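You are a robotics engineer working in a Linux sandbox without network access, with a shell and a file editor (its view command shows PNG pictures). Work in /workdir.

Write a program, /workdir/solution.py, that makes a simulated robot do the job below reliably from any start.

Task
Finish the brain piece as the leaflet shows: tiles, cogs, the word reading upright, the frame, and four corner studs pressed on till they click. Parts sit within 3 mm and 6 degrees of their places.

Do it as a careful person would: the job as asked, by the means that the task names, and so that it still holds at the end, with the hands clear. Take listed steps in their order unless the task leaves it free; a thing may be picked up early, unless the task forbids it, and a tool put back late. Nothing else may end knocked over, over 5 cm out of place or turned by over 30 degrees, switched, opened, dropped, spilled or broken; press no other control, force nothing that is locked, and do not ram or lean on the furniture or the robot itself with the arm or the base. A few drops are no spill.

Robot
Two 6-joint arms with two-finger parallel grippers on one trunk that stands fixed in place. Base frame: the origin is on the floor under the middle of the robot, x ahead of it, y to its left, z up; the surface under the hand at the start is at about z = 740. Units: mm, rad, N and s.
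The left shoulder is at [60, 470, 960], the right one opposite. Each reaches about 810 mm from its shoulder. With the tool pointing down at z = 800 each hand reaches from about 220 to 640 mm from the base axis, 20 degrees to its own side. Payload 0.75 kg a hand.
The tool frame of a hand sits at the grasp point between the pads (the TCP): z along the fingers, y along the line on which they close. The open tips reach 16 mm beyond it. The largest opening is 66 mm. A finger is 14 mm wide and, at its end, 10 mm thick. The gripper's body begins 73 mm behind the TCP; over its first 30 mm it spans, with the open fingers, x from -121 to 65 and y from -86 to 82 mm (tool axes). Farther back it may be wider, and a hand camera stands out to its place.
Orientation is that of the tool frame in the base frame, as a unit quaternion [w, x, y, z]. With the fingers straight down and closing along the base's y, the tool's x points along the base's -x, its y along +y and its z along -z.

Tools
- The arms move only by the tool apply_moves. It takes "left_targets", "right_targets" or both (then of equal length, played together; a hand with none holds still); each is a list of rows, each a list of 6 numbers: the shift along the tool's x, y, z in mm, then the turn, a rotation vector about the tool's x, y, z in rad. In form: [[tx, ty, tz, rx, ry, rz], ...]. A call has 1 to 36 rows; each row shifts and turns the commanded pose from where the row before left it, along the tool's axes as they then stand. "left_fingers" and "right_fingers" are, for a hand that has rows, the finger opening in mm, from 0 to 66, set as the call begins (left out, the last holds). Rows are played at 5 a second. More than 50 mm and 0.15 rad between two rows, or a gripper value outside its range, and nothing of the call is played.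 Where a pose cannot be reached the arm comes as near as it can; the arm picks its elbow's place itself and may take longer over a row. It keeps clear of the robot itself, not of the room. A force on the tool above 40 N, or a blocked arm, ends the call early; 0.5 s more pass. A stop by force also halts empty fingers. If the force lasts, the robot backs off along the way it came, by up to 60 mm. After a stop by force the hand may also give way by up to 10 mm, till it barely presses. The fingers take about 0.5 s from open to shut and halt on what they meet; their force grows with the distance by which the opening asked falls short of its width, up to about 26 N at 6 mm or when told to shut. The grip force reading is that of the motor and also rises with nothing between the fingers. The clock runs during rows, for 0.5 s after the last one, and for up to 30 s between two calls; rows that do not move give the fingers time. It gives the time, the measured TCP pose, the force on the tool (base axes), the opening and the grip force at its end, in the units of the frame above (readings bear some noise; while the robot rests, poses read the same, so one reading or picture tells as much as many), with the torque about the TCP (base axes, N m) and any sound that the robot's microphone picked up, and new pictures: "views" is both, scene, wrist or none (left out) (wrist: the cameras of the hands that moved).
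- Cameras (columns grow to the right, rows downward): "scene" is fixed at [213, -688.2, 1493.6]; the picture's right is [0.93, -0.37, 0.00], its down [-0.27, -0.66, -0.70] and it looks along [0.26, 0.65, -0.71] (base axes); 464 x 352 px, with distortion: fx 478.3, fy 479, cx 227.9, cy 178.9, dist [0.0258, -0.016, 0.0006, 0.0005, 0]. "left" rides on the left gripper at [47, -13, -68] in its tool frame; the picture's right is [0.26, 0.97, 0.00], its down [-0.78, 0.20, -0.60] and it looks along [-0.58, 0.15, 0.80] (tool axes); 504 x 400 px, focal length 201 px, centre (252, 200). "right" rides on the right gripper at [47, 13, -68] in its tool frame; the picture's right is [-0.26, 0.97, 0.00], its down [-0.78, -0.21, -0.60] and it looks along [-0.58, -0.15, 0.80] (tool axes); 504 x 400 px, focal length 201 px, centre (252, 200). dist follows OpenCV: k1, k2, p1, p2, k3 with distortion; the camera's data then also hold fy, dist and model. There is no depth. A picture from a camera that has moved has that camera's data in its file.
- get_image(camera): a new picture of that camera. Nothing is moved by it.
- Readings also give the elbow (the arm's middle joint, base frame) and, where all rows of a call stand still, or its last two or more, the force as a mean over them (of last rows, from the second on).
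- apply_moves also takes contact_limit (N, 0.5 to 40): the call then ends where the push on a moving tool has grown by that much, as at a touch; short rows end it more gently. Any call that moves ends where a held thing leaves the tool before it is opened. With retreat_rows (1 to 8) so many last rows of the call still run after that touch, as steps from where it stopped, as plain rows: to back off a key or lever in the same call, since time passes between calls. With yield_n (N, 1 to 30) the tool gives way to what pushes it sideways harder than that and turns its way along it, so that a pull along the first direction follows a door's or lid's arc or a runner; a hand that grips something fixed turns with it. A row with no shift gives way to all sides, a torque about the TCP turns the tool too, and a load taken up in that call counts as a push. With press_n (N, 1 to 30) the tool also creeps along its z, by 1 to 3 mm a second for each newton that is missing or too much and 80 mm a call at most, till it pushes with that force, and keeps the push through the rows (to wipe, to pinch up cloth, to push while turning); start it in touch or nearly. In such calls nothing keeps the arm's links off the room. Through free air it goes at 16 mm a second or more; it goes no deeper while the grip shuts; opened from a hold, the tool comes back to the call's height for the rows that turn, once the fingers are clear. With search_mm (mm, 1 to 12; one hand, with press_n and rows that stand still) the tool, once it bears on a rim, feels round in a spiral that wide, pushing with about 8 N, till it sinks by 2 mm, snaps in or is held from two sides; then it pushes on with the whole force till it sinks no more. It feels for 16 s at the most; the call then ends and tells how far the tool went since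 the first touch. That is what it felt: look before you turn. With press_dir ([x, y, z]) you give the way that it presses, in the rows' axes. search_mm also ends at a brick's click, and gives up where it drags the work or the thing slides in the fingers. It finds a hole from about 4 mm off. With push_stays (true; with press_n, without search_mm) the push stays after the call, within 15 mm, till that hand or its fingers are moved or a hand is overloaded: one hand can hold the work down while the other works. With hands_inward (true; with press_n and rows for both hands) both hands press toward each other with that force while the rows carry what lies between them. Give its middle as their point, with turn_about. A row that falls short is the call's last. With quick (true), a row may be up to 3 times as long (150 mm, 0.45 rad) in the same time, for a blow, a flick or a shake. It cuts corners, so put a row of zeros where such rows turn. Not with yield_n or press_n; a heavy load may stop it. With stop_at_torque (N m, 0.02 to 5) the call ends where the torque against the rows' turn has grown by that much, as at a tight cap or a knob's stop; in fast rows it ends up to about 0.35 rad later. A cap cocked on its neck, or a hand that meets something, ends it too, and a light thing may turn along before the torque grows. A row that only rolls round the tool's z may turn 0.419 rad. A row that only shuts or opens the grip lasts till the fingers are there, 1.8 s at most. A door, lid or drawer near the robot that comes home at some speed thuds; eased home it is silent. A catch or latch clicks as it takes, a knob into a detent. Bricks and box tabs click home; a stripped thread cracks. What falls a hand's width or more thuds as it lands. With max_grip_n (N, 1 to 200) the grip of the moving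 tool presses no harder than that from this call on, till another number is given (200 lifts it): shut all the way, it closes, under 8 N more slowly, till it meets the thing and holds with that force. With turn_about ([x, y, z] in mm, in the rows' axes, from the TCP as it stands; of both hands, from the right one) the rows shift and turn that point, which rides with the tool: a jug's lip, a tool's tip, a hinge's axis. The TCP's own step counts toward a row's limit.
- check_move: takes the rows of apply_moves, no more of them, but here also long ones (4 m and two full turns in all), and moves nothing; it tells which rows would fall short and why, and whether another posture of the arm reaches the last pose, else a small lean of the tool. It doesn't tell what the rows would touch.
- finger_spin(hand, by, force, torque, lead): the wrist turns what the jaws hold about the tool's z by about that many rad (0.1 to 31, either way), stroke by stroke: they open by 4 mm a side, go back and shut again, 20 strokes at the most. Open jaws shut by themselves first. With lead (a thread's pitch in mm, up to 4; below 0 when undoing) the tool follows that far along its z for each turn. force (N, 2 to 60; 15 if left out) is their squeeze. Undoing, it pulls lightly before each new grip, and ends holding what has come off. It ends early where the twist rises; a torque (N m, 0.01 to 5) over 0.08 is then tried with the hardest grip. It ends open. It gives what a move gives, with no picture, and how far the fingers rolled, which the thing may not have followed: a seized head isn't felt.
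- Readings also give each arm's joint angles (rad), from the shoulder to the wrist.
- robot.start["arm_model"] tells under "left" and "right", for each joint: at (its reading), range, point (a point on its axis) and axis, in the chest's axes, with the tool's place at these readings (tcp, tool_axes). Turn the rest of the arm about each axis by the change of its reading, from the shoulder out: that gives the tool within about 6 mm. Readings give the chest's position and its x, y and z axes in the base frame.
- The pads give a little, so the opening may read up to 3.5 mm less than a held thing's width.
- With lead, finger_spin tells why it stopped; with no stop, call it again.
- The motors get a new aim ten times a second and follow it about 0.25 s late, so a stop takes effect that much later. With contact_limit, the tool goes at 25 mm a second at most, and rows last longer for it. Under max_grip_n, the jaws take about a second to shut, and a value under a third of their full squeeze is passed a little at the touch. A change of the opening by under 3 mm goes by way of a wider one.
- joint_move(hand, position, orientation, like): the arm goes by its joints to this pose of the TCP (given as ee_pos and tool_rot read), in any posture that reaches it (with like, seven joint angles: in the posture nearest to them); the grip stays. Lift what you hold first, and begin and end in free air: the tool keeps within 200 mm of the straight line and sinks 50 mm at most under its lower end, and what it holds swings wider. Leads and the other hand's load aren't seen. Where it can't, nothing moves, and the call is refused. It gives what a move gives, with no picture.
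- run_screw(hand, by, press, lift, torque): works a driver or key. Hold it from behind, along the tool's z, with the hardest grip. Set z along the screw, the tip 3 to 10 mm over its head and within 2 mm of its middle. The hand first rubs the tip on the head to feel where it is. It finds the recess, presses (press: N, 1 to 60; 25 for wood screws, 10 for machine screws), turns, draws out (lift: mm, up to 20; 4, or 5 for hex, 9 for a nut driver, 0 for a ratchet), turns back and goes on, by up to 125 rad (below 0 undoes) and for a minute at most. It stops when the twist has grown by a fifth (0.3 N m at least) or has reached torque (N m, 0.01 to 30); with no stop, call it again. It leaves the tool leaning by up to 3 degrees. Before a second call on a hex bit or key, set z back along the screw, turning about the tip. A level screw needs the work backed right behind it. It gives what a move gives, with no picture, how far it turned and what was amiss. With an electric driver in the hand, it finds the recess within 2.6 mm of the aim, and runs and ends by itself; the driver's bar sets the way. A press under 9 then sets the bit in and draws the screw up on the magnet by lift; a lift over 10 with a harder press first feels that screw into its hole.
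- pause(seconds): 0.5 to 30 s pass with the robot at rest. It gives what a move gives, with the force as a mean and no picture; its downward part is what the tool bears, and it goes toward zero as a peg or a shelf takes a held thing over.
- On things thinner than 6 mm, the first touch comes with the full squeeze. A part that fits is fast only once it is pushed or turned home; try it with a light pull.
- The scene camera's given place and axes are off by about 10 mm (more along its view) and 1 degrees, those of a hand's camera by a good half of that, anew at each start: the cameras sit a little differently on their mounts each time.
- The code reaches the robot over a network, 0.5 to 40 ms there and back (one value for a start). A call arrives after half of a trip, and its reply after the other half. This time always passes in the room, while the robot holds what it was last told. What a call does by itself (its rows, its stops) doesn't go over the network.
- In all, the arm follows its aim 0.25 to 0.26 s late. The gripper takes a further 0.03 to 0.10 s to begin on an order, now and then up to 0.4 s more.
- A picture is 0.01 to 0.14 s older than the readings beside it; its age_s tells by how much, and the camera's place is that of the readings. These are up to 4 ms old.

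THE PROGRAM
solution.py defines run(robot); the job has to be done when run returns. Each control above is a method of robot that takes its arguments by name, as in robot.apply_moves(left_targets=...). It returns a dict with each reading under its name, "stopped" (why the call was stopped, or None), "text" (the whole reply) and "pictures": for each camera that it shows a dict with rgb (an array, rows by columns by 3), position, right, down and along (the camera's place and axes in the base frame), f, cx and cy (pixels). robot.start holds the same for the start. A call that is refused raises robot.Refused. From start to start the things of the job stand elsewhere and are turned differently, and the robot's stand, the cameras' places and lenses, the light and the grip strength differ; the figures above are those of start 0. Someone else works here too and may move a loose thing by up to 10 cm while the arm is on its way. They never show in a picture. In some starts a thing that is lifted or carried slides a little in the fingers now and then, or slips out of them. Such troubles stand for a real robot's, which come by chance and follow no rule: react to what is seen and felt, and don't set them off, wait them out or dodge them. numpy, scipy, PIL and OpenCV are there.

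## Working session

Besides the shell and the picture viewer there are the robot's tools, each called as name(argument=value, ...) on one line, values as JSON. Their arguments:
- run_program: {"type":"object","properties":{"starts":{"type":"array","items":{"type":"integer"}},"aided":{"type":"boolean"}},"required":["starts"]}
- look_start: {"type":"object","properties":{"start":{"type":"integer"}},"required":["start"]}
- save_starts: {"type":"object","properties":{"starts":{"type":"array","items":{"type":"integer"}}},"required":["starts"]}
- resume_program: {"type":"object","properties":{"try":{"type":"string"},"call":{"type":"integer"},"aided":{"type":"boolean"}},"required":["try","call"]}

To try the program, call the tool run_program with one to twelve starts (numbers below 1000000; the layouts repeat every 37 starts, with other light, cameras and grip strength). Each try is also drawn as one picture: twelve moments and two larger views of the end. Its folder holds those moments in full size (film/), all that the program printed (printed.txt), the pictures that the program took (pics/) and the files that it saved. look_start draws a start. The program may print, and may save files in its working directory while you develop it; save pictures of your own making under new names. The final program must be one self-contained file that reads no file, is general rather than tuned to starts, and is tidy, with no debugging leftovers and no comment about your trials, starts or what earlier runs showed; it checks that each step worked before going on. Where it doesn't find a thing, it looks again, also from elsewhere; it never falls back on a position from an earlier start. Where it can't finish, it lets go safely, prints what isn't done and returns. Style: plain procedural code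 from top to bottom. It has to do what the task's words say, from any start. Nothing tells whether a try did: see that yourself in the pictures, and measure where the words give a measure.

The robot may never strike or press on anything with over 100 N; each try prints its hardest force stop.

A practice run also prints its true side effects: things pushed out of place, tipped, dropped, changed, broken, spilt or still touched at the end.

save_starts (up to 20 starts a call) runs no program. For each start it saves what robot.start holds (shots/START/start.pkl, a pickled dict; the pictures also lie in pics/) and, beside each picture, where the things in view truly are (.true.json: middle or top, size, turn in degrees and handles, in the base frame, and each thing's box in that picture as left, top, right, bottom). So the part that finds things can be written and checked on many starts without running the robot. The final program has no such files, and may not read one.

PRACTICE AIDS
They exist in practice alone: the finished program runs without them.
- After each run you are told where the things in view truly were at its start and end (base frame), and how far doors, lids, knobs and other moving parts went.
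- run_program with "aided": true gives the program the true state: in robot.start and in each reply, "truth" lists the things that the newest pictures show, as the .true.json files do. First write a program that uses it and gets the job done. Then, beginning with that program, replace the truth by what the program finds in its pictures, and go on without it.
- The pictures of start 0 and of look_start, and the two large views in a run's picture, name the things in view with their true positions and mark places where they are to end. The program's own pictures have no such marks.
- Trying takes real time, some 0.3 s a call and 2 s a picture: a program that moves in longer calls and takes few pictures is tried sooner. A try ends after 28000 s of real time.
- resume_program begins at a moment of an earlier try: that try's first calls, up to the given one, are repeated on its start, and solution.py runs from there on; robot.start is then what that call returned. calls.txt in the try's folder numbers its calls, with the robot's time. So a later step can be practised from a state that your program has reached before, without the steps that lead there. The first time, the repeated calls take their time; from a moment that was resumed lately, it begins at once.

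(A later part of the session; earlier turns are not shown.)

```bash
cd /workdir; cat src/10_geometry.py src/20_arm.py
```

```text
"""Builds the brain piece: tiles, cogs, word, frame bars and corner studs.

The hand cameras measure everything. Known shapes are fitted to the edges in their pictures; the
panel serves as the target on which each arm is calibrated. Poses are 4x4 matrices, in mm and rad.
"""
from itertools import product

import cv2
import numpy as np
from scipy.spatial import ConvexHull
from scipy.spatial.transform import Rotation

HANDS = ("left", "right")
SIDE = {"left": 1.0, "right": -1.0}
DEG = np.pi / 180
UP = np.array([0.0, 0.0, 1.0])


# ---------------------------------------------------------------- poses

def pose(rot=np.eye(3), place=(0, 0, 0)):
    out = np.eye(4)
    out[:3, :3] = rot
    out[:3, 3] = place
    return out


def inverse(frame):
    return pose(frame[:3, :3].T, -frame[:3, :3].T @ frame[:3, 3])


def carry(frame, points):
    return np.asarray(points, float) @ frame[:3, :3].T + frame[:3, 3]


def shift(x, y, z):
    return pose(place=(x, y, z))


def twist(step):
    """The pose of a shift followed by a rotation vector."""
    return pose(cv2.Rodrigues(np.array(step[3:], float))[0], step[:3])


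def untwist(frame):
    return np.r_[frame[:3, 3], Rotation.from_matrix(frame[:3, :3]).as_rotvec()]


def rot_x(a):
    return np.array([[1, 0, 0], [0, np.cos(a), -np.sin(a)], [0, np.sin(a), np.cos(a)]])


def rot_y(a):
    return np.array([[np.cos(a), 0, np.sin(a)], [0, 1, 0], [-np.sin(a), 0, np.cos(a)]])


def rot_z(a):
    return np.array([[np.cos(a), -np.sin(a), 0], [np.sin(a), np.cos(a), 0], [0, 0, 1]])


def level(x, y, z, yaw):
    return pose(rot_z(yaw), (x, y, z))


def yaw_of(frame):
    return np.arctan2(frame[1, 0], frame[0, 0])


def tilt_of(frame):
    return np.arccos(np.clip(frame[2, 2], -1, 1))


def wrap(angle, period=2 * np.pi):
    return (angle + period / 2) % period - period / 2


def unit(vectors):
    return vectors / (np.linalg.norm(vectors, axis=-1, keepdims=True) + 1e-12)


def tool_rot(heading, lean):
    """Fingers down, their tips leaning toward the heading, which is also where the camera looks."""
    return rot_z(heading) @ rot_y(-lean) @ np.diag([-1.0, 1.0, -1.0])


def heading_of(tool):
    return np.arctan2(-tool[0, 1], tool[1, 1])


def frame_shift_matrix(frame):
    """Turns a small twist given in a frame into the same motion given in its parent."""
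    rot, place = frame[:3, :3], frame[:3, 3]
    return np.block([[rot, np.cross(place, rot.T).T], [np.zeros((3, 3)), rot]])


# ---------------------------------------------------------------- the arms

UPPER_ARM = np.array([60.0, 0.0, 300.0])
FOREARM = 300.0
HAND_LENGTH = 199.7
WRIST_TO_TOOL = np.array([[0, 0, 1], [0, 1, 0], [-1, 0, 0.0]])
EASY_REACH, MOST_REACH = 565.0, 604.0
MOUNT = {"left": twist([47.5, -12.6, -68.0, -0.5443, -0.4190, 1.2650]),
         "right": twist([47.5, 12.6, -68.3, -0.4482, -0.5835, 1.7594])}
# How far an aim must lie below or above a joint's angle before friction lets the joint move.
DEAD_BAND = np.array([[-2, -50, -16, -2, -3, -3], [2, -6, -1, 2, 3, 3]]) * 1e-3
STIFFNESS = np.array([200, 150, 200, 40, 100, 30])
# Spread of an arm's errors: joint zeros, camera mount, shoulder pose, sag, link lengths.
ARM_SPREAD = np.r_[np.array([1, 1, 1.5, 3, 3, 3]) * DEG, [6, 6, 8], [0.6 * DEG] * 3,
                   [3, 3, 3], [0.25 * DEG] * 3, [0.4 * DEG] * 4, [0.7] * 2]


def shoulder(hand):
    return np.array([60.0, 470.0 * SIDE[hand], 960.0])


def azimuth(hand, place):
    away = place - shoulder(hand)
    return np.arctan2(away[1], away[0])


def forward(hand, joints, longer=(0, 0)):
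    upper = rot_z(joints[0]) @ rot_y(joints[1])
    fore = upper @ rot_y(joints[2])
    wrist = fore @ rot_x(joints[3]) @ rot_y(joints[4]) @ rot_x(joints[5])
    place = (shoulder(hand) + upper @ (UPPER_ARM + longer[0] * UP) + fore[:, 0] * (FOREARM + longer[1])
             + wrist[:, 0] * HAND_LENGTH)
    return pose(wrist @ WRIST_TO_TOOL, place)


def wrist_of(hand, tools):
    return tools[..., :3, 3] - HAND_LENGTH * tools[..., :3, 2] - shoulder(hand)


def wrist_reach(hand, tools):
    return np.linalg.norm(wrist_of(hand, tools), axis=-1)


def backward(hand, tools):
    """The joint angles of a tool pose, or of an array of them."""
    wrist, far, upper = wrist_of(hand, tools), wrist_reach(hand, tools), np.linalg.norm(UPPER_ARM)
    crank = np.arctan2(UPPER_ARM[0], UPPER_ARM[2])
    at_shoulder = np.arccos(np.clip((upper ** 2 + far ** 2 - FOREARM ** 2) / (2 * upper * far), -1, 1))
    at_elbow = np.arccos(np.clip((upper ** 2 + FOREARM ** 2 - far ** 2) / (2 * upper * FOREARM), -1, 1))
    swing = np.arctan2(wrist[..., 1], wrist[..., 0])
    lift = np.pi / 2 - np.arcsin(wrist[..., 2] / far) - at_shoulder - crank
    bend = np.pi / 2 - at_elbow + crank
    undo_forearm = Rotation.from_euler("zy", -np.stack([swing, lift + bend], -1).reshape(-1, 2)).as_matrix()
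    rest = undo_forearm.reshape(tools[..., :3, :3].shape) @ tools[..., :3, :3] @ WRIST_TO_TOOL.T
    return np.stack([swing, lift, bend, np.arctan2(rest[..., 1, 0], -rest[..., 2, 0]),
                     np.arccos(np.clip(rest[..., 0, 0], -1, 1)), np.arctan2(rest[..., 0, 1], rest[..., 0, 2])], -1)


def true_tool(hand, joints, errors):
    """Where the tool truly is at these joint readings."""
    pitch = joints[1] + joints[2]
    hand_lever = np.cos(pitch) * np.cos(joints[4]) - np.sin(pitch) * np.sin(joints[4]) * np.cos(joints[3])
    load = [0.7 * np.sin(joints[1] + 0.2) + 0.5 * np.cos(pitch), np.cos(pitch) + 0.3 * hand_lever,
            -np.cos(pitch) * np.sin(joints[4]) * np.sin(joints[3]), hand_lever]
    tool = forward(hand, joints + errors[:6] + np.r_[0, errors[18:22] * load, 0], errors[22:24])
    base = pose(place=shoulder(hand))
    return base @ twist(errors[12:18]) @ inverse(base) @ tool


def camera_mount(hand, errors):
    return MOUNT[hand] @ twist(errors[6:12])


def joints_for(job, hand, tool):
    """The joint readings at which the tool truly has this pose."""
    aim = tool
    for _ in range(4):
        joints = backward(hand, aim)
        aim = forward(hand, joints) @ inverse(true_tool(hand, joints, job[hand]["errors"])) @ tool
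    return backward(hand, aim)


def tool_now(job, hand):
    return true_tool(hand, job[hand]["joints"], job[hand]["errors"])


def read_pose(reply, hand):
    w, x, y, z = reply[hand + "_tool_rot"]
    rot = Rotation.from_quat([x, y, z, w]).as_matrix()
    return pose(rot, reply[hand + "_ee_pos"])


def take_readings(job, reply):
    for hand in HANDS:
        job[hand]["joints"] = backward(hand, read_pose(reply, hand))
        job[hand]["width"] = reply[hand + "_width"]
    job["reply"] = reply
    heard = str(reply.get("heard"))
    if "snap" in heard or "pop" in heard:
        job["clicked"] = heard.rfind("snap") > heard.rfind("pop")
    if reply.get("heard"): note("HEARD", reply["heard"])  #DBG


def reset_aim(job, hand):
    """Gives the arm an aim that is known exactly, a little above where it stands."""
    robot, here = job["robot"], read_pose(job["reply"], hand)
    x, y, z, w = Rotation.from_matrix(here[:3, :3]).as_quat().tolist()
    for offset in ((0, 0, 12), (0, 15 * SIDE[hand], 15), (15, 30 * SIDE[hand], 30)):
        aim = shift(*offset) @ here
        try:
            reply = robot.joint_move(hand=hand, position=aim[:3, 3].tolist(), orientation=[w, x, y, z],
                                     like=job["reply"][hand + "_joint angles"])
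        except robot.Refused as refusal:  #DBG
            note("REFUSED", refusal); continue  #DBG
        except robot.Refused:
            continue
        take_readings(job, reply)
        job[hand].update(aim=aim, astray=False)
        break


def send(job, hand, aims, opening=None, look=False, **options):
    """Plays a list of aims as rows; a look returns the hand camera's view at their end."""
    arm, rows = job[hand], [] if aims else [[0.0] * 6] * 2
    for target in aims:
        step = untwist(inverse(arm["aim"]) @ target)
        pieces = int(max(np.linalg.norm(step[:3]) / 48, np.linalg.norm(step[3:]) / 0.145)) + 1
        for left in range(pieces, 0, -1):
            row = untwist(inverse(arm["aim"]) @ target) / left
            rows.append([float(value) for value in row])
            arm["aim"] = arm["aim"] @ twist(row)
    if opening is not None:
        options[hand + "_fingers"] = float(np.clip(opening, 0, 66))
    for first in range(0, len(rows), 36):
        last = first + 36 >= len(rows)
        reply = job["robot"].apply_moves(**{hand + "_targets": rows[first:first + 36]}, **options,
                                         views="wrist" if look and last else "none")
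        take_readings(job, reply)
        arm["astray"] |= "out of reach" in reply["text"]
        if "out of reach" in reply["text"]: note("SHORT", reply["text"].split("out of reach")[1].split("\n")[0][35:150])  #DBG
        if reply["stopped"]:
            note("STOPPED", reply["stopped"])  #DBG
            print("The", hand, "arm was stopped:", reply["stopped"])
            arm["aim"] = read_pose(reply, hand)
            if "measured one" not in reply["text"]:
                reset_aim(job, hand)
            break
    if look:
        if hand not in reply["pictures"]:
            reply = job["robot"].get_image(camera=hand)
        return make_view(job, hand, reply["pictures"][hand])


def follow(job, hand, path, rest=2, **options):
    """Moves through joint readings, aiming past each by the dead band of the way that the joint turns."""
    arm = job[hand]
    band, before, aims = arm["band"], arm["joints"], []
    way = np.zeros(6)
    for joints in path:
        way = np.where(abs(joints - before) > 3e-4, np.sign(joints - before), way)
        offset = band.mean(0) + way * (band[1] - band[0]) / 2
        aims.append(forward(hand, joints + offset))
        before = joints
    view = send(job, hand, aims + aims[-1:] * rest, **options)
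    short = path[-1] - arm["joints"]
    arm["astray"] |= abs(short[:2]).max() > 0.025 or abs(short).max() > 0.06
    if arm["astray"]: note("ASTRAY", hand, short * 1e3)  #DBG
    if not (job["reply"]["stopped"] or arm["astray"]):
        band += 0.3 * short * [1 - 0.7 * (way > 0), 1 - 0.7 * (way < 0)]
    return view


def glide(hand, start, end, stride=35.0):
    """Tool poses along a straight line, turning the way round that the wrist allows."""
    headings = [wrap(heading_of(tool) - azimuth(hand, tool[:3, 3])) + azimuth(hand, tool[:3, 3])
                for tool in (start, end)]
    first, last = (rot_z(-heading) @ tool[:3, :3] for heading, tool in zip(headings, (start, end)))
    tip = Rotation.from_matrix(first.T @ last).as_rotvec()
    turn = np.hypot(headings[1] - headings[0], np.linalg.norm(tip))
    count = int(max(np.linalg.norm(end[:3, 3] - start[:3, 3]) / stride, turn / 0.125)) + 1
    tools, most = [], max(wrist_reach(hand, start), wrist_reach(hand, end), EASY_REACH)
    for part in np.arange(1, count + 1) / count:
        rot = rot_z(headings[0] + part * (headings[1] - headings[0])) @ first @ cv2.Rodrigues(part * tip)[0]
        tool = pose(rot, start[:3, 3] + part * (end[:3, 3] - start[:3, 3]))
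        excess = wrist_reach(hand, tool) - most
        if excess > 0 and part < 1:
            tool[:2, 3] -= excess * unit(wrist_of(hand, tool)[:2])
        tools.append(tool)
    return tools


def move(job, hand, tools, stride=35.0, **options):
    """Moves the tool in straight lines through true poses, slowing down at each."""
    path, start = [job[hand]["joints"]], tool_now(job, hand)
    for tool in tools:
        path += [joints_for(job, hand, step) for step in glide(hand, start, tool, stride)]
        if abs(path[-1] - path[-2]).max() > 0.012:
            path[-1:] = [path[-2] + part * (path[-1] - path[-2]) for part in (0.6, 0.9, 1)]
        start = tool
    return follow(job, hand, path[1:], **options)


# ---------------------------------------------------------------- fine motion

# Fine motion uses the joints with little play: swing, shoulder, wrist pitch and the hand's own turn.
STEERED = [0, 1, 4, 5]
PLAY = np.array([2.5, 0, 0, 0, 5, 5]) * 1e-3
LEAST_REVERSAL = np.array([0.4, 0, 0, 0, 3, 1.5]) * 1e-3
TOUCH, LIGHT_PUSH = 2.0, 3.0


def joint_slopes(job, hand, point):
    """How a point of the tool shifts, and how the tool turns, as each joint turns."""
    tool, *others = (forward(hand, job[hand]["joints"] + step) for step in np.vstack([np.zeros(6), 1e-5 * np.eye(6)]))
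    return np.array([np.r_[carry(other, point) - carry(tool, point), untwist(other @ inverse(tool))[3:]]
                     for other in others]).T / 1e-5


def joint_torques(job, hand):
    """What each motor bears beyond the arm's own weight, in N m."""
    slopes, reply = joint_slopes(job, hand, -HAND_LENGTH * UP), job["reply"]
    return -np.r_[slopes[:3, :3].T @ reply[hand + "_force"] / 1000, slopes[3:, 3:].T @ reply[hand + "_moment"]]


def torques_for(job, hand, point, force):
    """The torques with which a point of the tool presses straight down."""
    return -force * joint_slopes(job, hand, point)[2] / 1000 + np.eye(6)[1] * job[hand]["drag"]


def push_of(job, hand):
    """How hard the tool presses down, in N beyond the shoulder's friction."""
    return (joint_torques(job, hand)[1] - job[hand]["drag"]) / -joint_slopes(job, hand, np.zeros(3))[2, 1] * 1000


def turn_joints(job, hand, steps, **options):
    """Aims at each of these offsets from the joints' present aims."""
    aim = backward(hand, job[hand]["aim"])
    return send(job, hand, [forward(hand, aim + step) for step in steps], **options)


def bear(job, hand, torques, parts=(1,)):
    """Changes the aim so that the arm's middle joints bear these torques."""
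    step = (torques - joint_torques(job, hand)) / STIFFNESS * [0, 1, 1, 1, 1, 0]
    turn_joints(job, hand, [part * step for part in parts])


def fine_step(job, hand, point, offset, yaw):
    """The change of aim that shifts a point of the tool and turns it about the vertical."""
    step = -0.5 * joint_torques(job, hand) / STIFFNESS
    step[STEERED] = np.linalg.solve(joint_slopes(job, hand, point)[[0, 1, 2, 5]][:, STEERED], np.r_[offset, yaw])
    return step


def remaining(job, hand, carried, goal):
    """The shift and the turn about the vertical that would take a frame on the tool to its goal."""
    now = tool_now(job, hand) @ carried
    return goal[:3, 3] - now[:3, 3], untwist(goal @ inverse(now))[5]


def lower(job, hand, carried, goal, stride, free=0.0, slant=np.zeros(2)):
    """Lowers a frame that rides with the tool to a goal in short steps; returns the height that is left.

    It is steered onto a line through the goal while it is higher than free, and stops where it touches.
    """
    arm, way, heights = job[hand], np.array([0, 1, 0, 0, -1, 0]), [np.inf] * 4
    for _ in range(30):
        miss, yaw = remaining(job, hand, carried, goal)
        height, aside, push = -miss[2], miss[:2] - slant * miss[2], push_of(job, hand)
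        note("    lower %.1f push %.1f" % (height, push), rot_z(-arm["joints"][0])[:2, :2] @ aside, "%.2f" % (yaw / DEG), joint_torques(job, hand), "tilt %.1f" % (tilt_of(inverse(goal) @ tool_now(job, hand) @ carried) / DEG))  #DBG
        if height < 0.7 or push > TOUCH + 2 * (height > free + 6) or np.linalg.norm(aside) > 15:
            break
        heights.append(height)
        if heights[-5] - height < 1.2:
            note("  STALLED")  #DBG
            arm["astray"] = True
            break
        if height > free + 4:
            arm["drag"] += 0.15 * np.clip(joint_torques(job, hand)[1] - arm["drag"], -0.4, 0.8)
        down, gain = min(stride, height + 0.3, max((height - free) / 2.5, 2.2)), 0.6 * (height > free + 0.3)
        step = fine_step(job, hand, carried[:3, 3], np.r_[gain * aside - slant * down, -down], gain * yaw)
        step[(step * way < 0) & (abs(step) < LEAST_REVERSAL)] = 0
        before, way = way, np.where(step == 0, way, np.sign(step))
        turn_joints(job, hand, [step + (way - before) * PLAY / 2])
    return height


def feel(job, hand, carried, goal, aside, swing):
    """Rubs a frame lightly to and fro over its goal, while it drifts to a line that lies aside of it."""
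    miss, yaw = remaining(job, hand, carried, goal)
    point, across = carried[:3, 3], rot_z(job[hand]["joints"][0])[:, 1]
    drift = fine_step(job, hand, point, (miss + aside * across) * [1, 1, 0], yaw)
    drift[1] = (torques_for(job, hand, point, LIGHT_PUSH) - joint_torques(job, hand))[1] / STIFFNESS[1]
    note("    feel %.1f %.3f" % (aside, swing), drift * 1e3)  #DBG
    beats = np.arange(1, 13)
    steps = np.outer(beats / 12, drift)
    steps[:, 4] += swing * np.sin(beats * np.pi / 2)
    steps[:, 5] += swing * np.sin(beats * np.pi / 3) * 0.7
    turn_joints(job, hand, steps)
```

```bash
cd /workdir; cat src/55_survey.py src/75_hand.py | grep -v '#DBG'
```

```text
# ---------------------------------------------------------------- the first look round

# Poses of the left hand as x, y, z, heading and lean (degrees); the right hand mirrors them.
REST = (310, 400, 980, 0, 0)
SURVEY = [(310, 330, 950, 10, -8), (330, 170, 950, -35, -5), (400, 30, 940, -75, 8), (400, 70, 900, -5, 5),
          (470, 60, 950, -5, 22), (520, 230, 960, -25, 14), (480, 400, 950, 25, 8)]


def mirrored(hand, x, y, z, heading, lean):
    return pose(tool_rot(heading * SIDE[hand] * DEG, lean * DEG), (x, y * SIDE[hand], z))


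def start_job(robot):
    job = {"robot": robot, "panel shape": panel_shape(), "kinds": part_kinds(),
           "placed": [], "loose": [], "missed": [], "clicked": False, "surveys": 0, "setbacks": 0,
           "chance": np.random.default_rng(0)}
    for hand in HANDS:
        job[hand] = {"errors": np.zeros(len(ARM_SPREAD)), "aim": read_pose(robot.start, hand), "drag": 2.7,
                     "astray": False, "parked": True,
                     "band": DEAD_BAND.copy(), "balance": np.ones(3, np.float32), "keys": []}
    take_readings(job, robot.start)
    return job


def learn_arm(job, hand, views):
    """Calibrates an arm on those of its views that show the panel."""
    for view in views:
        if "panel" not in job:
            score, start = spot_panel(job, view, np.arange(0, 360, 7.5) * DEG)
        elif len(job[hand]["keys"]) < 3:
            score, start = spot_panel(job, view, yaw_of(job["panel"]) + np.arange(-9, 10, 3) * DEG)
        else:
            score, start = 1.0, job["panel"]
        fit = track_panel(job, view, start, 15, (10, 8, 6, 4, 3, 2, 2))
        if score > 0.45 and fit["match"] > 0.7 and fit["count"] > 150:
            job.setdefault("panel", start)
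            add_key(job, view, fit)
            calibrate(job)


def panel_views(job, hand):
    """Views of the panel from three sides, as far as the arm reaches."""
    middle, views = job["panel"][:3, 3], []
    for turn in (-40, 0, 40):
        rots = [tool_rot(azimuth(hand, middle) + turn * DEG, lean * DEG) for lean in range(5, 36, 5)]
        tools = np.array([pose(rot, middle - 170 * rot[:, 2]) for rot in rots])
        for tool in tools[within_limits(hand, tools, EASY_REACH)][:1]:
            views.append(move(job, hand, [tool], rest=3, look=True))
    move(job, hand, [mirrored(hand, *REST)])
    return views


def survey(job, hand):
    """Views of one half of the table; each new survey takes them from somewhat different places."""
    other = np.array([0, 0, 0, 0, 0]) if job["surveys"] == 0 else np.array([-12, 0, -8, 0, 2]) + np.array(
        [15, 25, 8, 14, 0]) * np.cos(job["surveys"] * np.array([1.1, 2.3, 0.7, 2.9, 0]))
    views = [move(job, hand, [mirrored(hand, *(station + other))], rest=3, opening=66, look=True) for station in SURVEY]
    move(job, hand, [mirrored(hand, *REST)])
    return views
# ---------------------------------------------------------------- getting about

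CARRY_Z = 803.0


def raised(frame, height):
    return shift(0, 0, height) @ frame


def straightened(tool, part):
    """A tool pose with part of its lean taken out."""
    return pose(cv2.Rodrigues(part * np.cross(UP, tool[:3, 2]))[0] @ tool[:3, :3], tool[:3, 3])


def travel(job, hand, tool, load=(), drop=0, **options):
    """Moves to a pose by the shortest of a few routes that is clear; the load lists points that ride along."""
    park(job, HANDS[1 - HANDS.index(hand)])
    job[hand]["parked"] = False
    if job[hand]["astray"]:
        reset_aim(job, hand)
    points = np.vstack([hand_points(66.0, 0), *load])
    heights, start, routes = height_maps(job)["wide"], tool_now(job, hand), []
    for part, higher, back in product((0, 0.5), (0, 40, 90), (0, 60, 120, 200)):
        stops = [raised(end, max(CARRY_Z + higher - carry(end, points)[:, 2].min(), least))
                 for end, least in ((straightened(start, part), 0), (tool, drop))]
        stops[1:1] = [shift(-back, 0, 0) @ stop for stop in stops if back]
        steps = np.array([step for ends in zip(stops, stops[1:]) for step in glide(hand, *ends, 15)])
        swept = carry_all(steps, points)
        brushing = np.maximum(look_up(heights, swept) + 6 - swept[..., 2], 0).max(1).sum()
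        beyond = (~within_limits(hand, np.vstack([stops[:1], steps]), MOST_REACH)).sum()
        routes.append((5 * brushing + 100 * beyond + 120 * part + higher + back, stops))
        if routes[-1][0] < 20:
            break
    stops = min(routes, key=lambda route: route[0])[1]
    return move(job, hand, [stop for stop in stops if min(abs(stop - end).max() for end in (start, tool)) > 3] + [tool],
                **options)


def park(job, hand):
    if not job[hand]["parked"]:
        travel(job, hand, mirrored(hand, *REST))
        reset_aim(job, hand)
    job[hand]["parked"] = True


def viewpoints(job, thing):
    """A hand and two poses side by side from which its camera sees a part well."""
    kind, middle, best = thing["kind"], middle_of(thing), (np.inf,)
    world, length = height_maps(job, thing), kind["size"][0]
    marks = middle + np.outer(np.array([-0.5, -0.44, -0.36, 0, 0.36, 0.44, 0.5]) * length, thing["pose"][:3, 0])
    for hand, far in product(HANDS, (75, 120)):
        rots = [tool_rot(azimuth(hand, middle) + turn * DEG, lean * DEG)
                for turn in range(-75, 76, 15) for lean in range(-10, 46, 5)]
        tools = np.array([[pose(rot, middle - rot @ (22, aside, far + 0.45 * length)) for rot in rots] for aside in (-45, 45)])
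        local = (marks - tools[..., None, :3, 3]) @ tools[..., :3, :3]
        unseen = hidden(MOUNT[hand][:3, 3], local.reshape(-1, 3), finger_solids(66.0), 3).reshape(local.shape[:-1])
        unseen |= ~in_picture(job[hand]["lens"], carry(inverse(MOUNT[hand]), local), 15)
        rays = middle + unit(carry_all(tools, MOUNT[hand][None, :3, 3]) - middle) * np.arange(15, 90, 5)[:, None]
        covered = (look_up(world["near"], rays) > rays[..., 2]).any(-1)
        costs = (tool_costs(world, hand, tools, 66.0, 0) + 8 * unseen.mean(-1) + 6 * covered).sum(0)
        costs = varied(job, costs)
        cost = costs.min() + far / 20 + job[hand]["parked"] + np.linalg.norm(middle - shoulder(hand)) / 100
        if cost < best[0]:
            best = (cost, hand, list(tools[:, np.argmin(costs)]))
    return best[1:]


def look_at(job, thing):
    """Two close views of a thing, or none if no hand gets to see it."""
    found = viewpoints(job, thing)
    if not found:
        return []
    hand, (first, second) = found
    return [travel(job, hand, first, opening=66, look=True), move(job, hand, [second], look=True)]


def inspect(job, thing):
    """Measures a part closely where it was spotted; False if it isn't there."""
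    views = look_at(job, thing)
    known = bool(views) and recognise(job, thing, views)
    return known


# ---------------------------------------------------------------- picking up

def still_there(job, thing, view):
    """Corrects a part's pose by a view from just above it; False if the view doesn't show it there."""
    fit = fit_shape(thing["kind"], thing["pose"], [sight_of(job, view, built(job))], thing["pose"],
                    held_to([1.5, 1.5, 0.8, 0.35 * DEG, 0.35 * DEG, 1.5 * DEG]), (7, 5, 4, 3, 2, 2))
    if fit["match"] > 0.35:
        thing["pose"] = fit["pose"]
    return fit["match"] > 0.35


def holding(job, hand):
    return job[hand]["width"] > 8


def held_pose(job, hold):
    return tool_now(job, hold["hand"]) @ hold["pose"]


def measure_held(job, hold, view):
    """Fits the pose of the held part in the tool frame, where it may have slid; False if it isn't seen there."""
    kind, before = hold["kind"], hold["pose"]
    _, camera, blocks, margin = sight_of(job, view, built(job), 0.7)
    sights = [(view, inverse(view_tool(job, view)) @ camera, blocks, margin)]
    to_tool = frame_shift_matrix(shift(*-TIP) @ before)
    stiffness = to_tool.T @ held_to([1.0, 0.4, 0.6, 0.6 * DEG, 1.0 * DEG, 0.6 * DEG]) @ to_tool
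    if kind["turns"] == ROUND:
        stiffness[5, :] /= 6
        stiffness[:, 5] /= 6
    fit = fit_shape(kind, before, sights, before, stiffness, (6, 4, 3, 2, 2))
    if fit["match"] < max(hold.get("match", 0) - 0.15, 0.45):
        swings = np.arange(-4, 5) * min(2.5 / kind["size"][0], 4 * DEG)
        frames = [pose(rot_y(swing), TIP) @ shift(*-TIP) @ before for swing in swings]
        shifts = np.array(list(product(np.arange(-8, 8.1), [0], np.arange(-6, 8.1))))
        slid = locate(kind, frames, shifts, sights, stiffness * 0.3)
        fit = slid if slid["match"] > fit["match"] + 0.12 else fit
    if fit["match"] > 0.35:
        hold.update(pose=fit["pose"], match=fit["match"])
    return fit["match"] > 0.35


def let_go(job, hand, opening):
    """Opens the fingers and draws them up along their pads."""
    send(job, hand, [], opening=opening)
    tool = tool_now(job, hand)
    move(job, hand, [shift(*35 * unit(UP - tool[2, 1] * tool[:3, 1])) @ tool], stride=12)


def pick(job, thing, plan):
    """Takes a part; returns how it is held, or None with the hand empty and clear of it."""
    hand, grasp, kind = plan["hand"], plan["grasp"], thing["kind"]
    up = (thing["pose"] @ resting_frame(thing))[:3, 2]
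    above, opening = shift(*20 * up), min(plan["width"] + 2 * plan["gap"], 66)
    view = travel(job, hand, raised(above @ thing["pose"] @ grasp, 30), opening=66, look=True)
    if not still_there(job, thing, view):
        return None
    view = move(job, hand, [above @ thing["pose"] @ grasp], opening=opening, look=True)
    if not still_there(job, thing, view):
        return None
    tool = thing["pose"] @ grasp
    for _ in range(2):
        lower(job, hand, shift(*TIP), tool @ shift(*TIP), 4.5, 0, up[:2] / up[2])
        bear(job, hand, np.zeros(6))
        left = -remaining(job, hand, shift(*TIP), tool @ shift(*TIP))[0][2]
        if left < 2.2:
            break
    if left < 4:
        send(job, hand, [], opening=0)
    if left >= 4 or job["clicked"] or not holding(job, hand) or job[hand]["width"] > plan["width"] + 3:
        let_go(job, hand, opening)
        return None
    hold = {"hand": hand, "kind": kind, "pose": inverse(tool_now(job, hand)) @ thing["pose"], "origin": tool,
            "panel": job["panel"]}
    hold["pose"][1, 3] -= carry(hold["pose"] @ grasp, TIP)[1]
    measure_held(job, hold, move(job, hand, [raised(above @ tool, 15)], look=True))
    return hold


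# ---------------------------------------------------------------- putting down

def load_of(hold):
    half = hold["kind"]["size"] / 2
    return carry(hold["pose"], list(product(np.linspace(-half[0], half[0], 9), (-half[1], half[1]), (0, 2 * half[2]))))


def fallen(job, hold):
    """The part that has slipped from the fingers, as it may lie below them."""
    frame = held_pose(job, hold)
    return {"kind": hold["kind"], "pose": level(*frame[:2, 3], ground_at(job, *frame[:2, 3]), yaw_of(frame))}


def set_down(job, hold, tool):
    """Puts the held part on the ground; returns it as it should now lie."""
    hand, kind = hold["hand"], hold["kind"]
    view = holding(job, hand) and travel(job, hand, raised(tool, 20), load_of(hold), 20, look=True)
    if not holding(job, hand):
        return fallen(job, hold)
    measure_held(job, hold, view)
    corners = np.vstack([carry(tool @ hold["pose"], kind["corners"]), carry(tool, hand_points(job[hand]["width"], 5))])
    lower(job, hand, np.eye(4), raised(tool, (ground_at(job, *corners[:, :2].T) - corners[:, 2]).max() - 1), 6, 1)
    thing = {"kind": kind, "pose": held_pose(job, hold), "laid": True}
    let_go(job, hand, min(job[hand]["width"] + 11, 66))
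    return thing


def put_aside(job, hold):
    """Sets the held part down on the nearest handy spot."""
    hand, world = hold["hand"], height_maps(job)
    if not holding(job, hand):
        return fallen(job, hold)
    tools = free_spots(world, hold["kind"]) @ inverse(hold["pose"])
    costs = (tool_costs(world, hand, raised(tools, 2), job[hand]["width"], 5)
             + np.linalg.norm(tools[:, :3, 3] - tool_now(job, hand)[:3, 3], axis=1) / 100)
    return set_down(job, hold, tools[np.argmin(costs)] if np.isfinite(costs).any() else hold["origin"])


# ---------------------------------------------------------------- fitting parts into their places

# How far aside of the goal each round of feeling leads, and how widely the wrist swings in it.
SEARCH = [(0.8, 0.012), (-0.8, 0.016), (1.8, 0.02), (-1.8, 0.022), (0.5, 0.026)]
SEATED = 2.5


def measure_panel(job, views, hold=None, fewest=12):
    """The panel's pose as these views show it, or None. The panel can slide, so the job's pose follows it."""
    others = built(job)[1:] + ([(held_pose(job, hold), hold["kind"])] if hold else [])
    sights, start = [sight_of(job, view, others) for view in views], job["panel"]
    to_tool = frame_shift_matrix(inverse(view_tool(job, views[-1])) @ start)
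    stiffness = to_tool.T @ held_to([2.0, 2.0, 1.2] + [0.4 * DEG] * 3) @ to_tool
    fit = fit_shape(job["panel shape"], start, sights, start, stiffness, (7, 5, 4, 3, 2, 2))
    if fit["match"] < 0.7 and fit["count"] >= 12:
        frames = [start @ level(0, 0, 0, turn * DEG) for turn in np.arange(-9, 10, 1.5)]
        slid = locate(job["panel shape"], frames, shift_grid(24, 1.5), sights, stiffness)
        fit = slid if slid["match"] > fit["match"] + 0.15 else fit
    if fit["match"] < 0.55 or fit["count"] < fewest:
        return None
    shift_panel(job, fit["pose"])
    return fit["pose"]


def find_panel(job, views, hold=None):
    """Measures the panel, and searches the views for it if it has been moved; None if they don't show it."""
    before, panel = job["panel"], measure_panel(job, views, hold)
    if panel is None:
        yaws = yaw_of(before) + np.arange(-45, 46, 3) * DEG
        score, frame = max((spot_panel(job, view, yaws) for view in views), key=lambda found: found[0])
        shift_panel(job, frame)
        panel = measure_panel(job, views, hold, 80) if score > 0.3 else None
        shift_panel(job, before if panel is None else panel)
    return panel


def nearest_turn(kind, goal, frame):
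    """The goal, turned by the part's symmetry to lie nearest to a pose."""
    turn = yaw_of(inverse(goal) @ frame)
    return goal @ level(0, 0, 0, turn if kind["turns"] == ROUND else turn - wrap(turn, 2 * np.pi / kind["turns"]))


def lift_of(kind, frame, goal):
    """How far above its seat the highest part of a part's underside is."""
    base = kind["corners"] * ([1, 1, 0] if kind["turns"] != ROUND else [0.2, 0.2, 0])
    return carry(inverse(goal) @ frame, base)[:, 2].max()


def in_reach(hand, tool):
    """Whether the arm can take a pose at all, with none of the margins that planning keeps."""
    joints = backward(hand, tool) / DEG
    return wrist_reach(hand, tool) < MOST_REACH + 4 and joints[1] < 72 and joints[4] < 123 and abs(joints[5]) < 173


def goal_of(job, hold, place):
    """Where the held part is to go, by the panel as its hand has last seen it."""
    return nearest_turn(hold["kind"], hold["panel"] @ place, held_pose(job, hold))


def peek(job, hold, tool):
    """Looks for the panel from beside and above a pose that doesn't show it, and comes back to that pose over it."""
    hand, over_panel, panel = hold["hand"], inverse(job["panel"]) @ tool, None
    others = [raised(tool @ shift(0, side * 40, 0), 15) for side in (-1, 1)]
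    others += [raised(shift(*back * unit(wrist_of(hand, tool) * [1, 1, 0])) @ tool, 110) for back in (-50, 0)]
    for other in others:
        if panel is None and within_limits(hand, other[None], MOST_REACH)[0]:
            panel = find_panel(job, [move(job, hand, [other], look=True)], hold)
    if panel is None or not in_reach(hand, job["panel"] @ over_panel):
        return None
    travel(job, hand, job["panel"] @ over_panel, load_of(hold), 20)
    return panel


def hover(job, hold, place, toward):
    """Brings the held part over its place and measures the panel from there; False if that fails."""
    hand, kind = hold["hand"], hold["kind"]
    for _ in range(3):
        goal = nearest_turn(kind, job["panel"] @ place, toward)
        if not (holding(job, hand) and in_reach(hand, goal @ inverse(hold["pose"]))):
            return False
        tool = raised(goal, kind["entry"] + 26) @ inverse(hold["pose"])
        view = travel(job, hand, tool, load_of(hold), 20, look=True)
        if not (holding(job, hand) and measure_held(job, hold, view)):
            return False
        hold["panel"] = measure_panel(job, [view], hold)
        if hold["panel"] is None:
            hold["panel"] = peek(job, hold, tool)
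        if hold["panel"] is None:
            return False
        off = inverse(goal_of(job, hold, place)) @ held_pose(job, hold)
        if np.linalg.norm(off[:2, 3]) < 5 and tilt_of(off) < 1.3 * DEG:
            break
    return True


def look_closely(job, hold):
    """Measures the held part and the panel once more; either may have slid at the touch."""
    view = send(job, hold["hand"], [], look=True)
    measure_held(job, hold, view)
    others = built(job)[1:] + [(held_pose(job, hold), hold["kind"])]
    fit = track_panel(job, view, hold["panel"], 1.5, (7, 5, 4, 3, 2, 2), others)
    if fit["match"] > 0.7 and fit["count"] > 24:
        hold["panel"] = fit["pose"]
        shift_panel(job, fit["pose"])


def sink(job, hold, place, height, enough):
    """Lowers the held part to a height above its seat, feeling for the way till it is low enough.

    Returns how high it stays. It is steered to the goal down to its entry, and guided by its seat below that.
    """
    hand, kind = hold["hand"], hold["kind"]
    for search in SEARCH + [None]:
        frame, goal = held_pose(job, hold), goal_of(job, hold, place)
        target = height - min(lift_of(kind, frame, goal) - (inverse(goal) @ frame)[2, 3], 2)
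        lower(job, hand, hold["pose"], raised(goal, target), 3.5, kind["entry"] - target)
        look_closely(job, hold)
        frame, goal = held_pose(job, hold), goal_of(job, hold, place)
        left = lift_of(kind, frame, goal)
        if left < enough or not search or not holding(job, hand) or tilt_of(inverse(goal) @ frame) > 6 * DEG:
            return left
        feel(job, hand, hold["pose"], goal, *search)


def grip_higher(job, hold):
    """Takes a stud that stands on its post a little higher up, so that the fingertips keep off the frame."""
    hand, frame = hold["hand"], held_pose(job, hold)
    bear(job, hand, np.zeros(6))
    tool = raised(tool_now(job, hand), 3)
    send(job, hand, [], opening=30)
    move(job, hand, [raised(tool, 12)], stride=8)
    lower(job, hand, np.eye(4), tool, 3.5)
    bear(job, hand, np.zeros(6))
    send(job, hand, [], opening=0)
    hold["pose"] = inverse(tool_now(job, hand)) @ frame


def press_home(job, hold, forces):
    """Presses the held stud straight down, harder and harder till it clicks."""
    hand = hold["hand"]
    for force in forces:
        if job["clicked"] or job["reply"]["stopped"]:
            break
        bear(job, hand, torques_for(job, hand, hold["pose"][:3, 3], force), (0.4, 0.7, 1, 1))


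def insert(job, hold, place, toward):
    """Guides the held part into its place; True once it is in far enough to be let go."""
    hand, kind, entry = hold["hand"], hold["kind"], hold["kind"]["entry"]
    caught = max(entry - 2.4, 4.6)
    for attempt in range(3):
        if not hover(job, hold, place, toward):
            return False
        left = sink(job, hold, place, entry - 4.5, caught)
        if left < caught and entry > 10:
            left = sink(job, hold, place, 0, SEATED)
        if left < caught and kind["name"] == "stud":
            press_home(job, hold, (6, 10, 14))
            if not job["clicked"]:
                grip_higher(job, hold)
                press_home(job, hold, (6, 12, 19))
        if job["clicked"] or (left < caught and (left < SEATED + 1 or attempt or "bar" not in kind["name"])):
            return True
        if not holding(job, hand):
            return False
        bear(job, hand, np.zeros(6))
        move(job, hand, [raised(tool_now(job, hand), entry + 15 - left)], stride=8)
    return False


def measure_seat(job, thing, goal, views):
    """Measures a part on the panel, in views that are placed by the panel itself; True if it is seated."""
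    kind = thing["kind"]
    for view in views:
        fit = track_panel(job, view, job["panel"], 2, (5, 4, 3, 2, 2), built(job)[1:] + [(goal, kind)])
        if fit["match"] > 0.55:
            view["correction"] = job["panel"] @ inverse(fit["pose"])
    sights = [sight_of(job, view, built(job)) for view in views]
    snug, slack = held_to([0.7, 0.7, 0.4, 0.3 * DEG, 0.3 * DEG, 3 * DEG]), held_to([2, 2, 3, 4 * DEG, 4 * DEG, 6 * DEG])
    starts = [(goal, snug), (thing["pose"], slack)] + [(raised(goal, height), slack) for height in (0, 4, 8)]
    turns = [level(0, 0, 0, turn * DEG) for turn in ((0, 13, 26) if "cog" in kind["name"] else (0,))]
    fits = [fit_shape(kind, start @ turn, sights, start @ turn, stiffness, (5, 4, 3, 2, 2))
            for (start, stiffness), turn in product(starts, turns)]
    offs = [inverse(nearest_turn(kind, goal, fit["pose"])) @ fit["pose"] for fit in fits]
    seated = [lift_of(kind, off, np.eye(4)) < SEATED and np.linalg.norm(off[:2, 3]) < 2.5 for off in offs]
    best = np.argmax([fit["match"] + 0.04 * good for fit, good in zip(fits, seated)])
    thing.update(pose=fits[best]["pose"], measured=fits[best]["match"] > (0.45 if seated[best] else 0.65))
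    return seated[best] and fits[best]["match"] > 0.55


def check_seat(job, thing, place):
    """Looks at a part that was let go in its place; True if it is seated."""
    views = look_at(job, thing)
    if views:
        find_panel(job, views)
    return measure_seat(job, thing, nearest_turn(thing["kind"], job["panel"] @ place, thing["pose"]), views)
```

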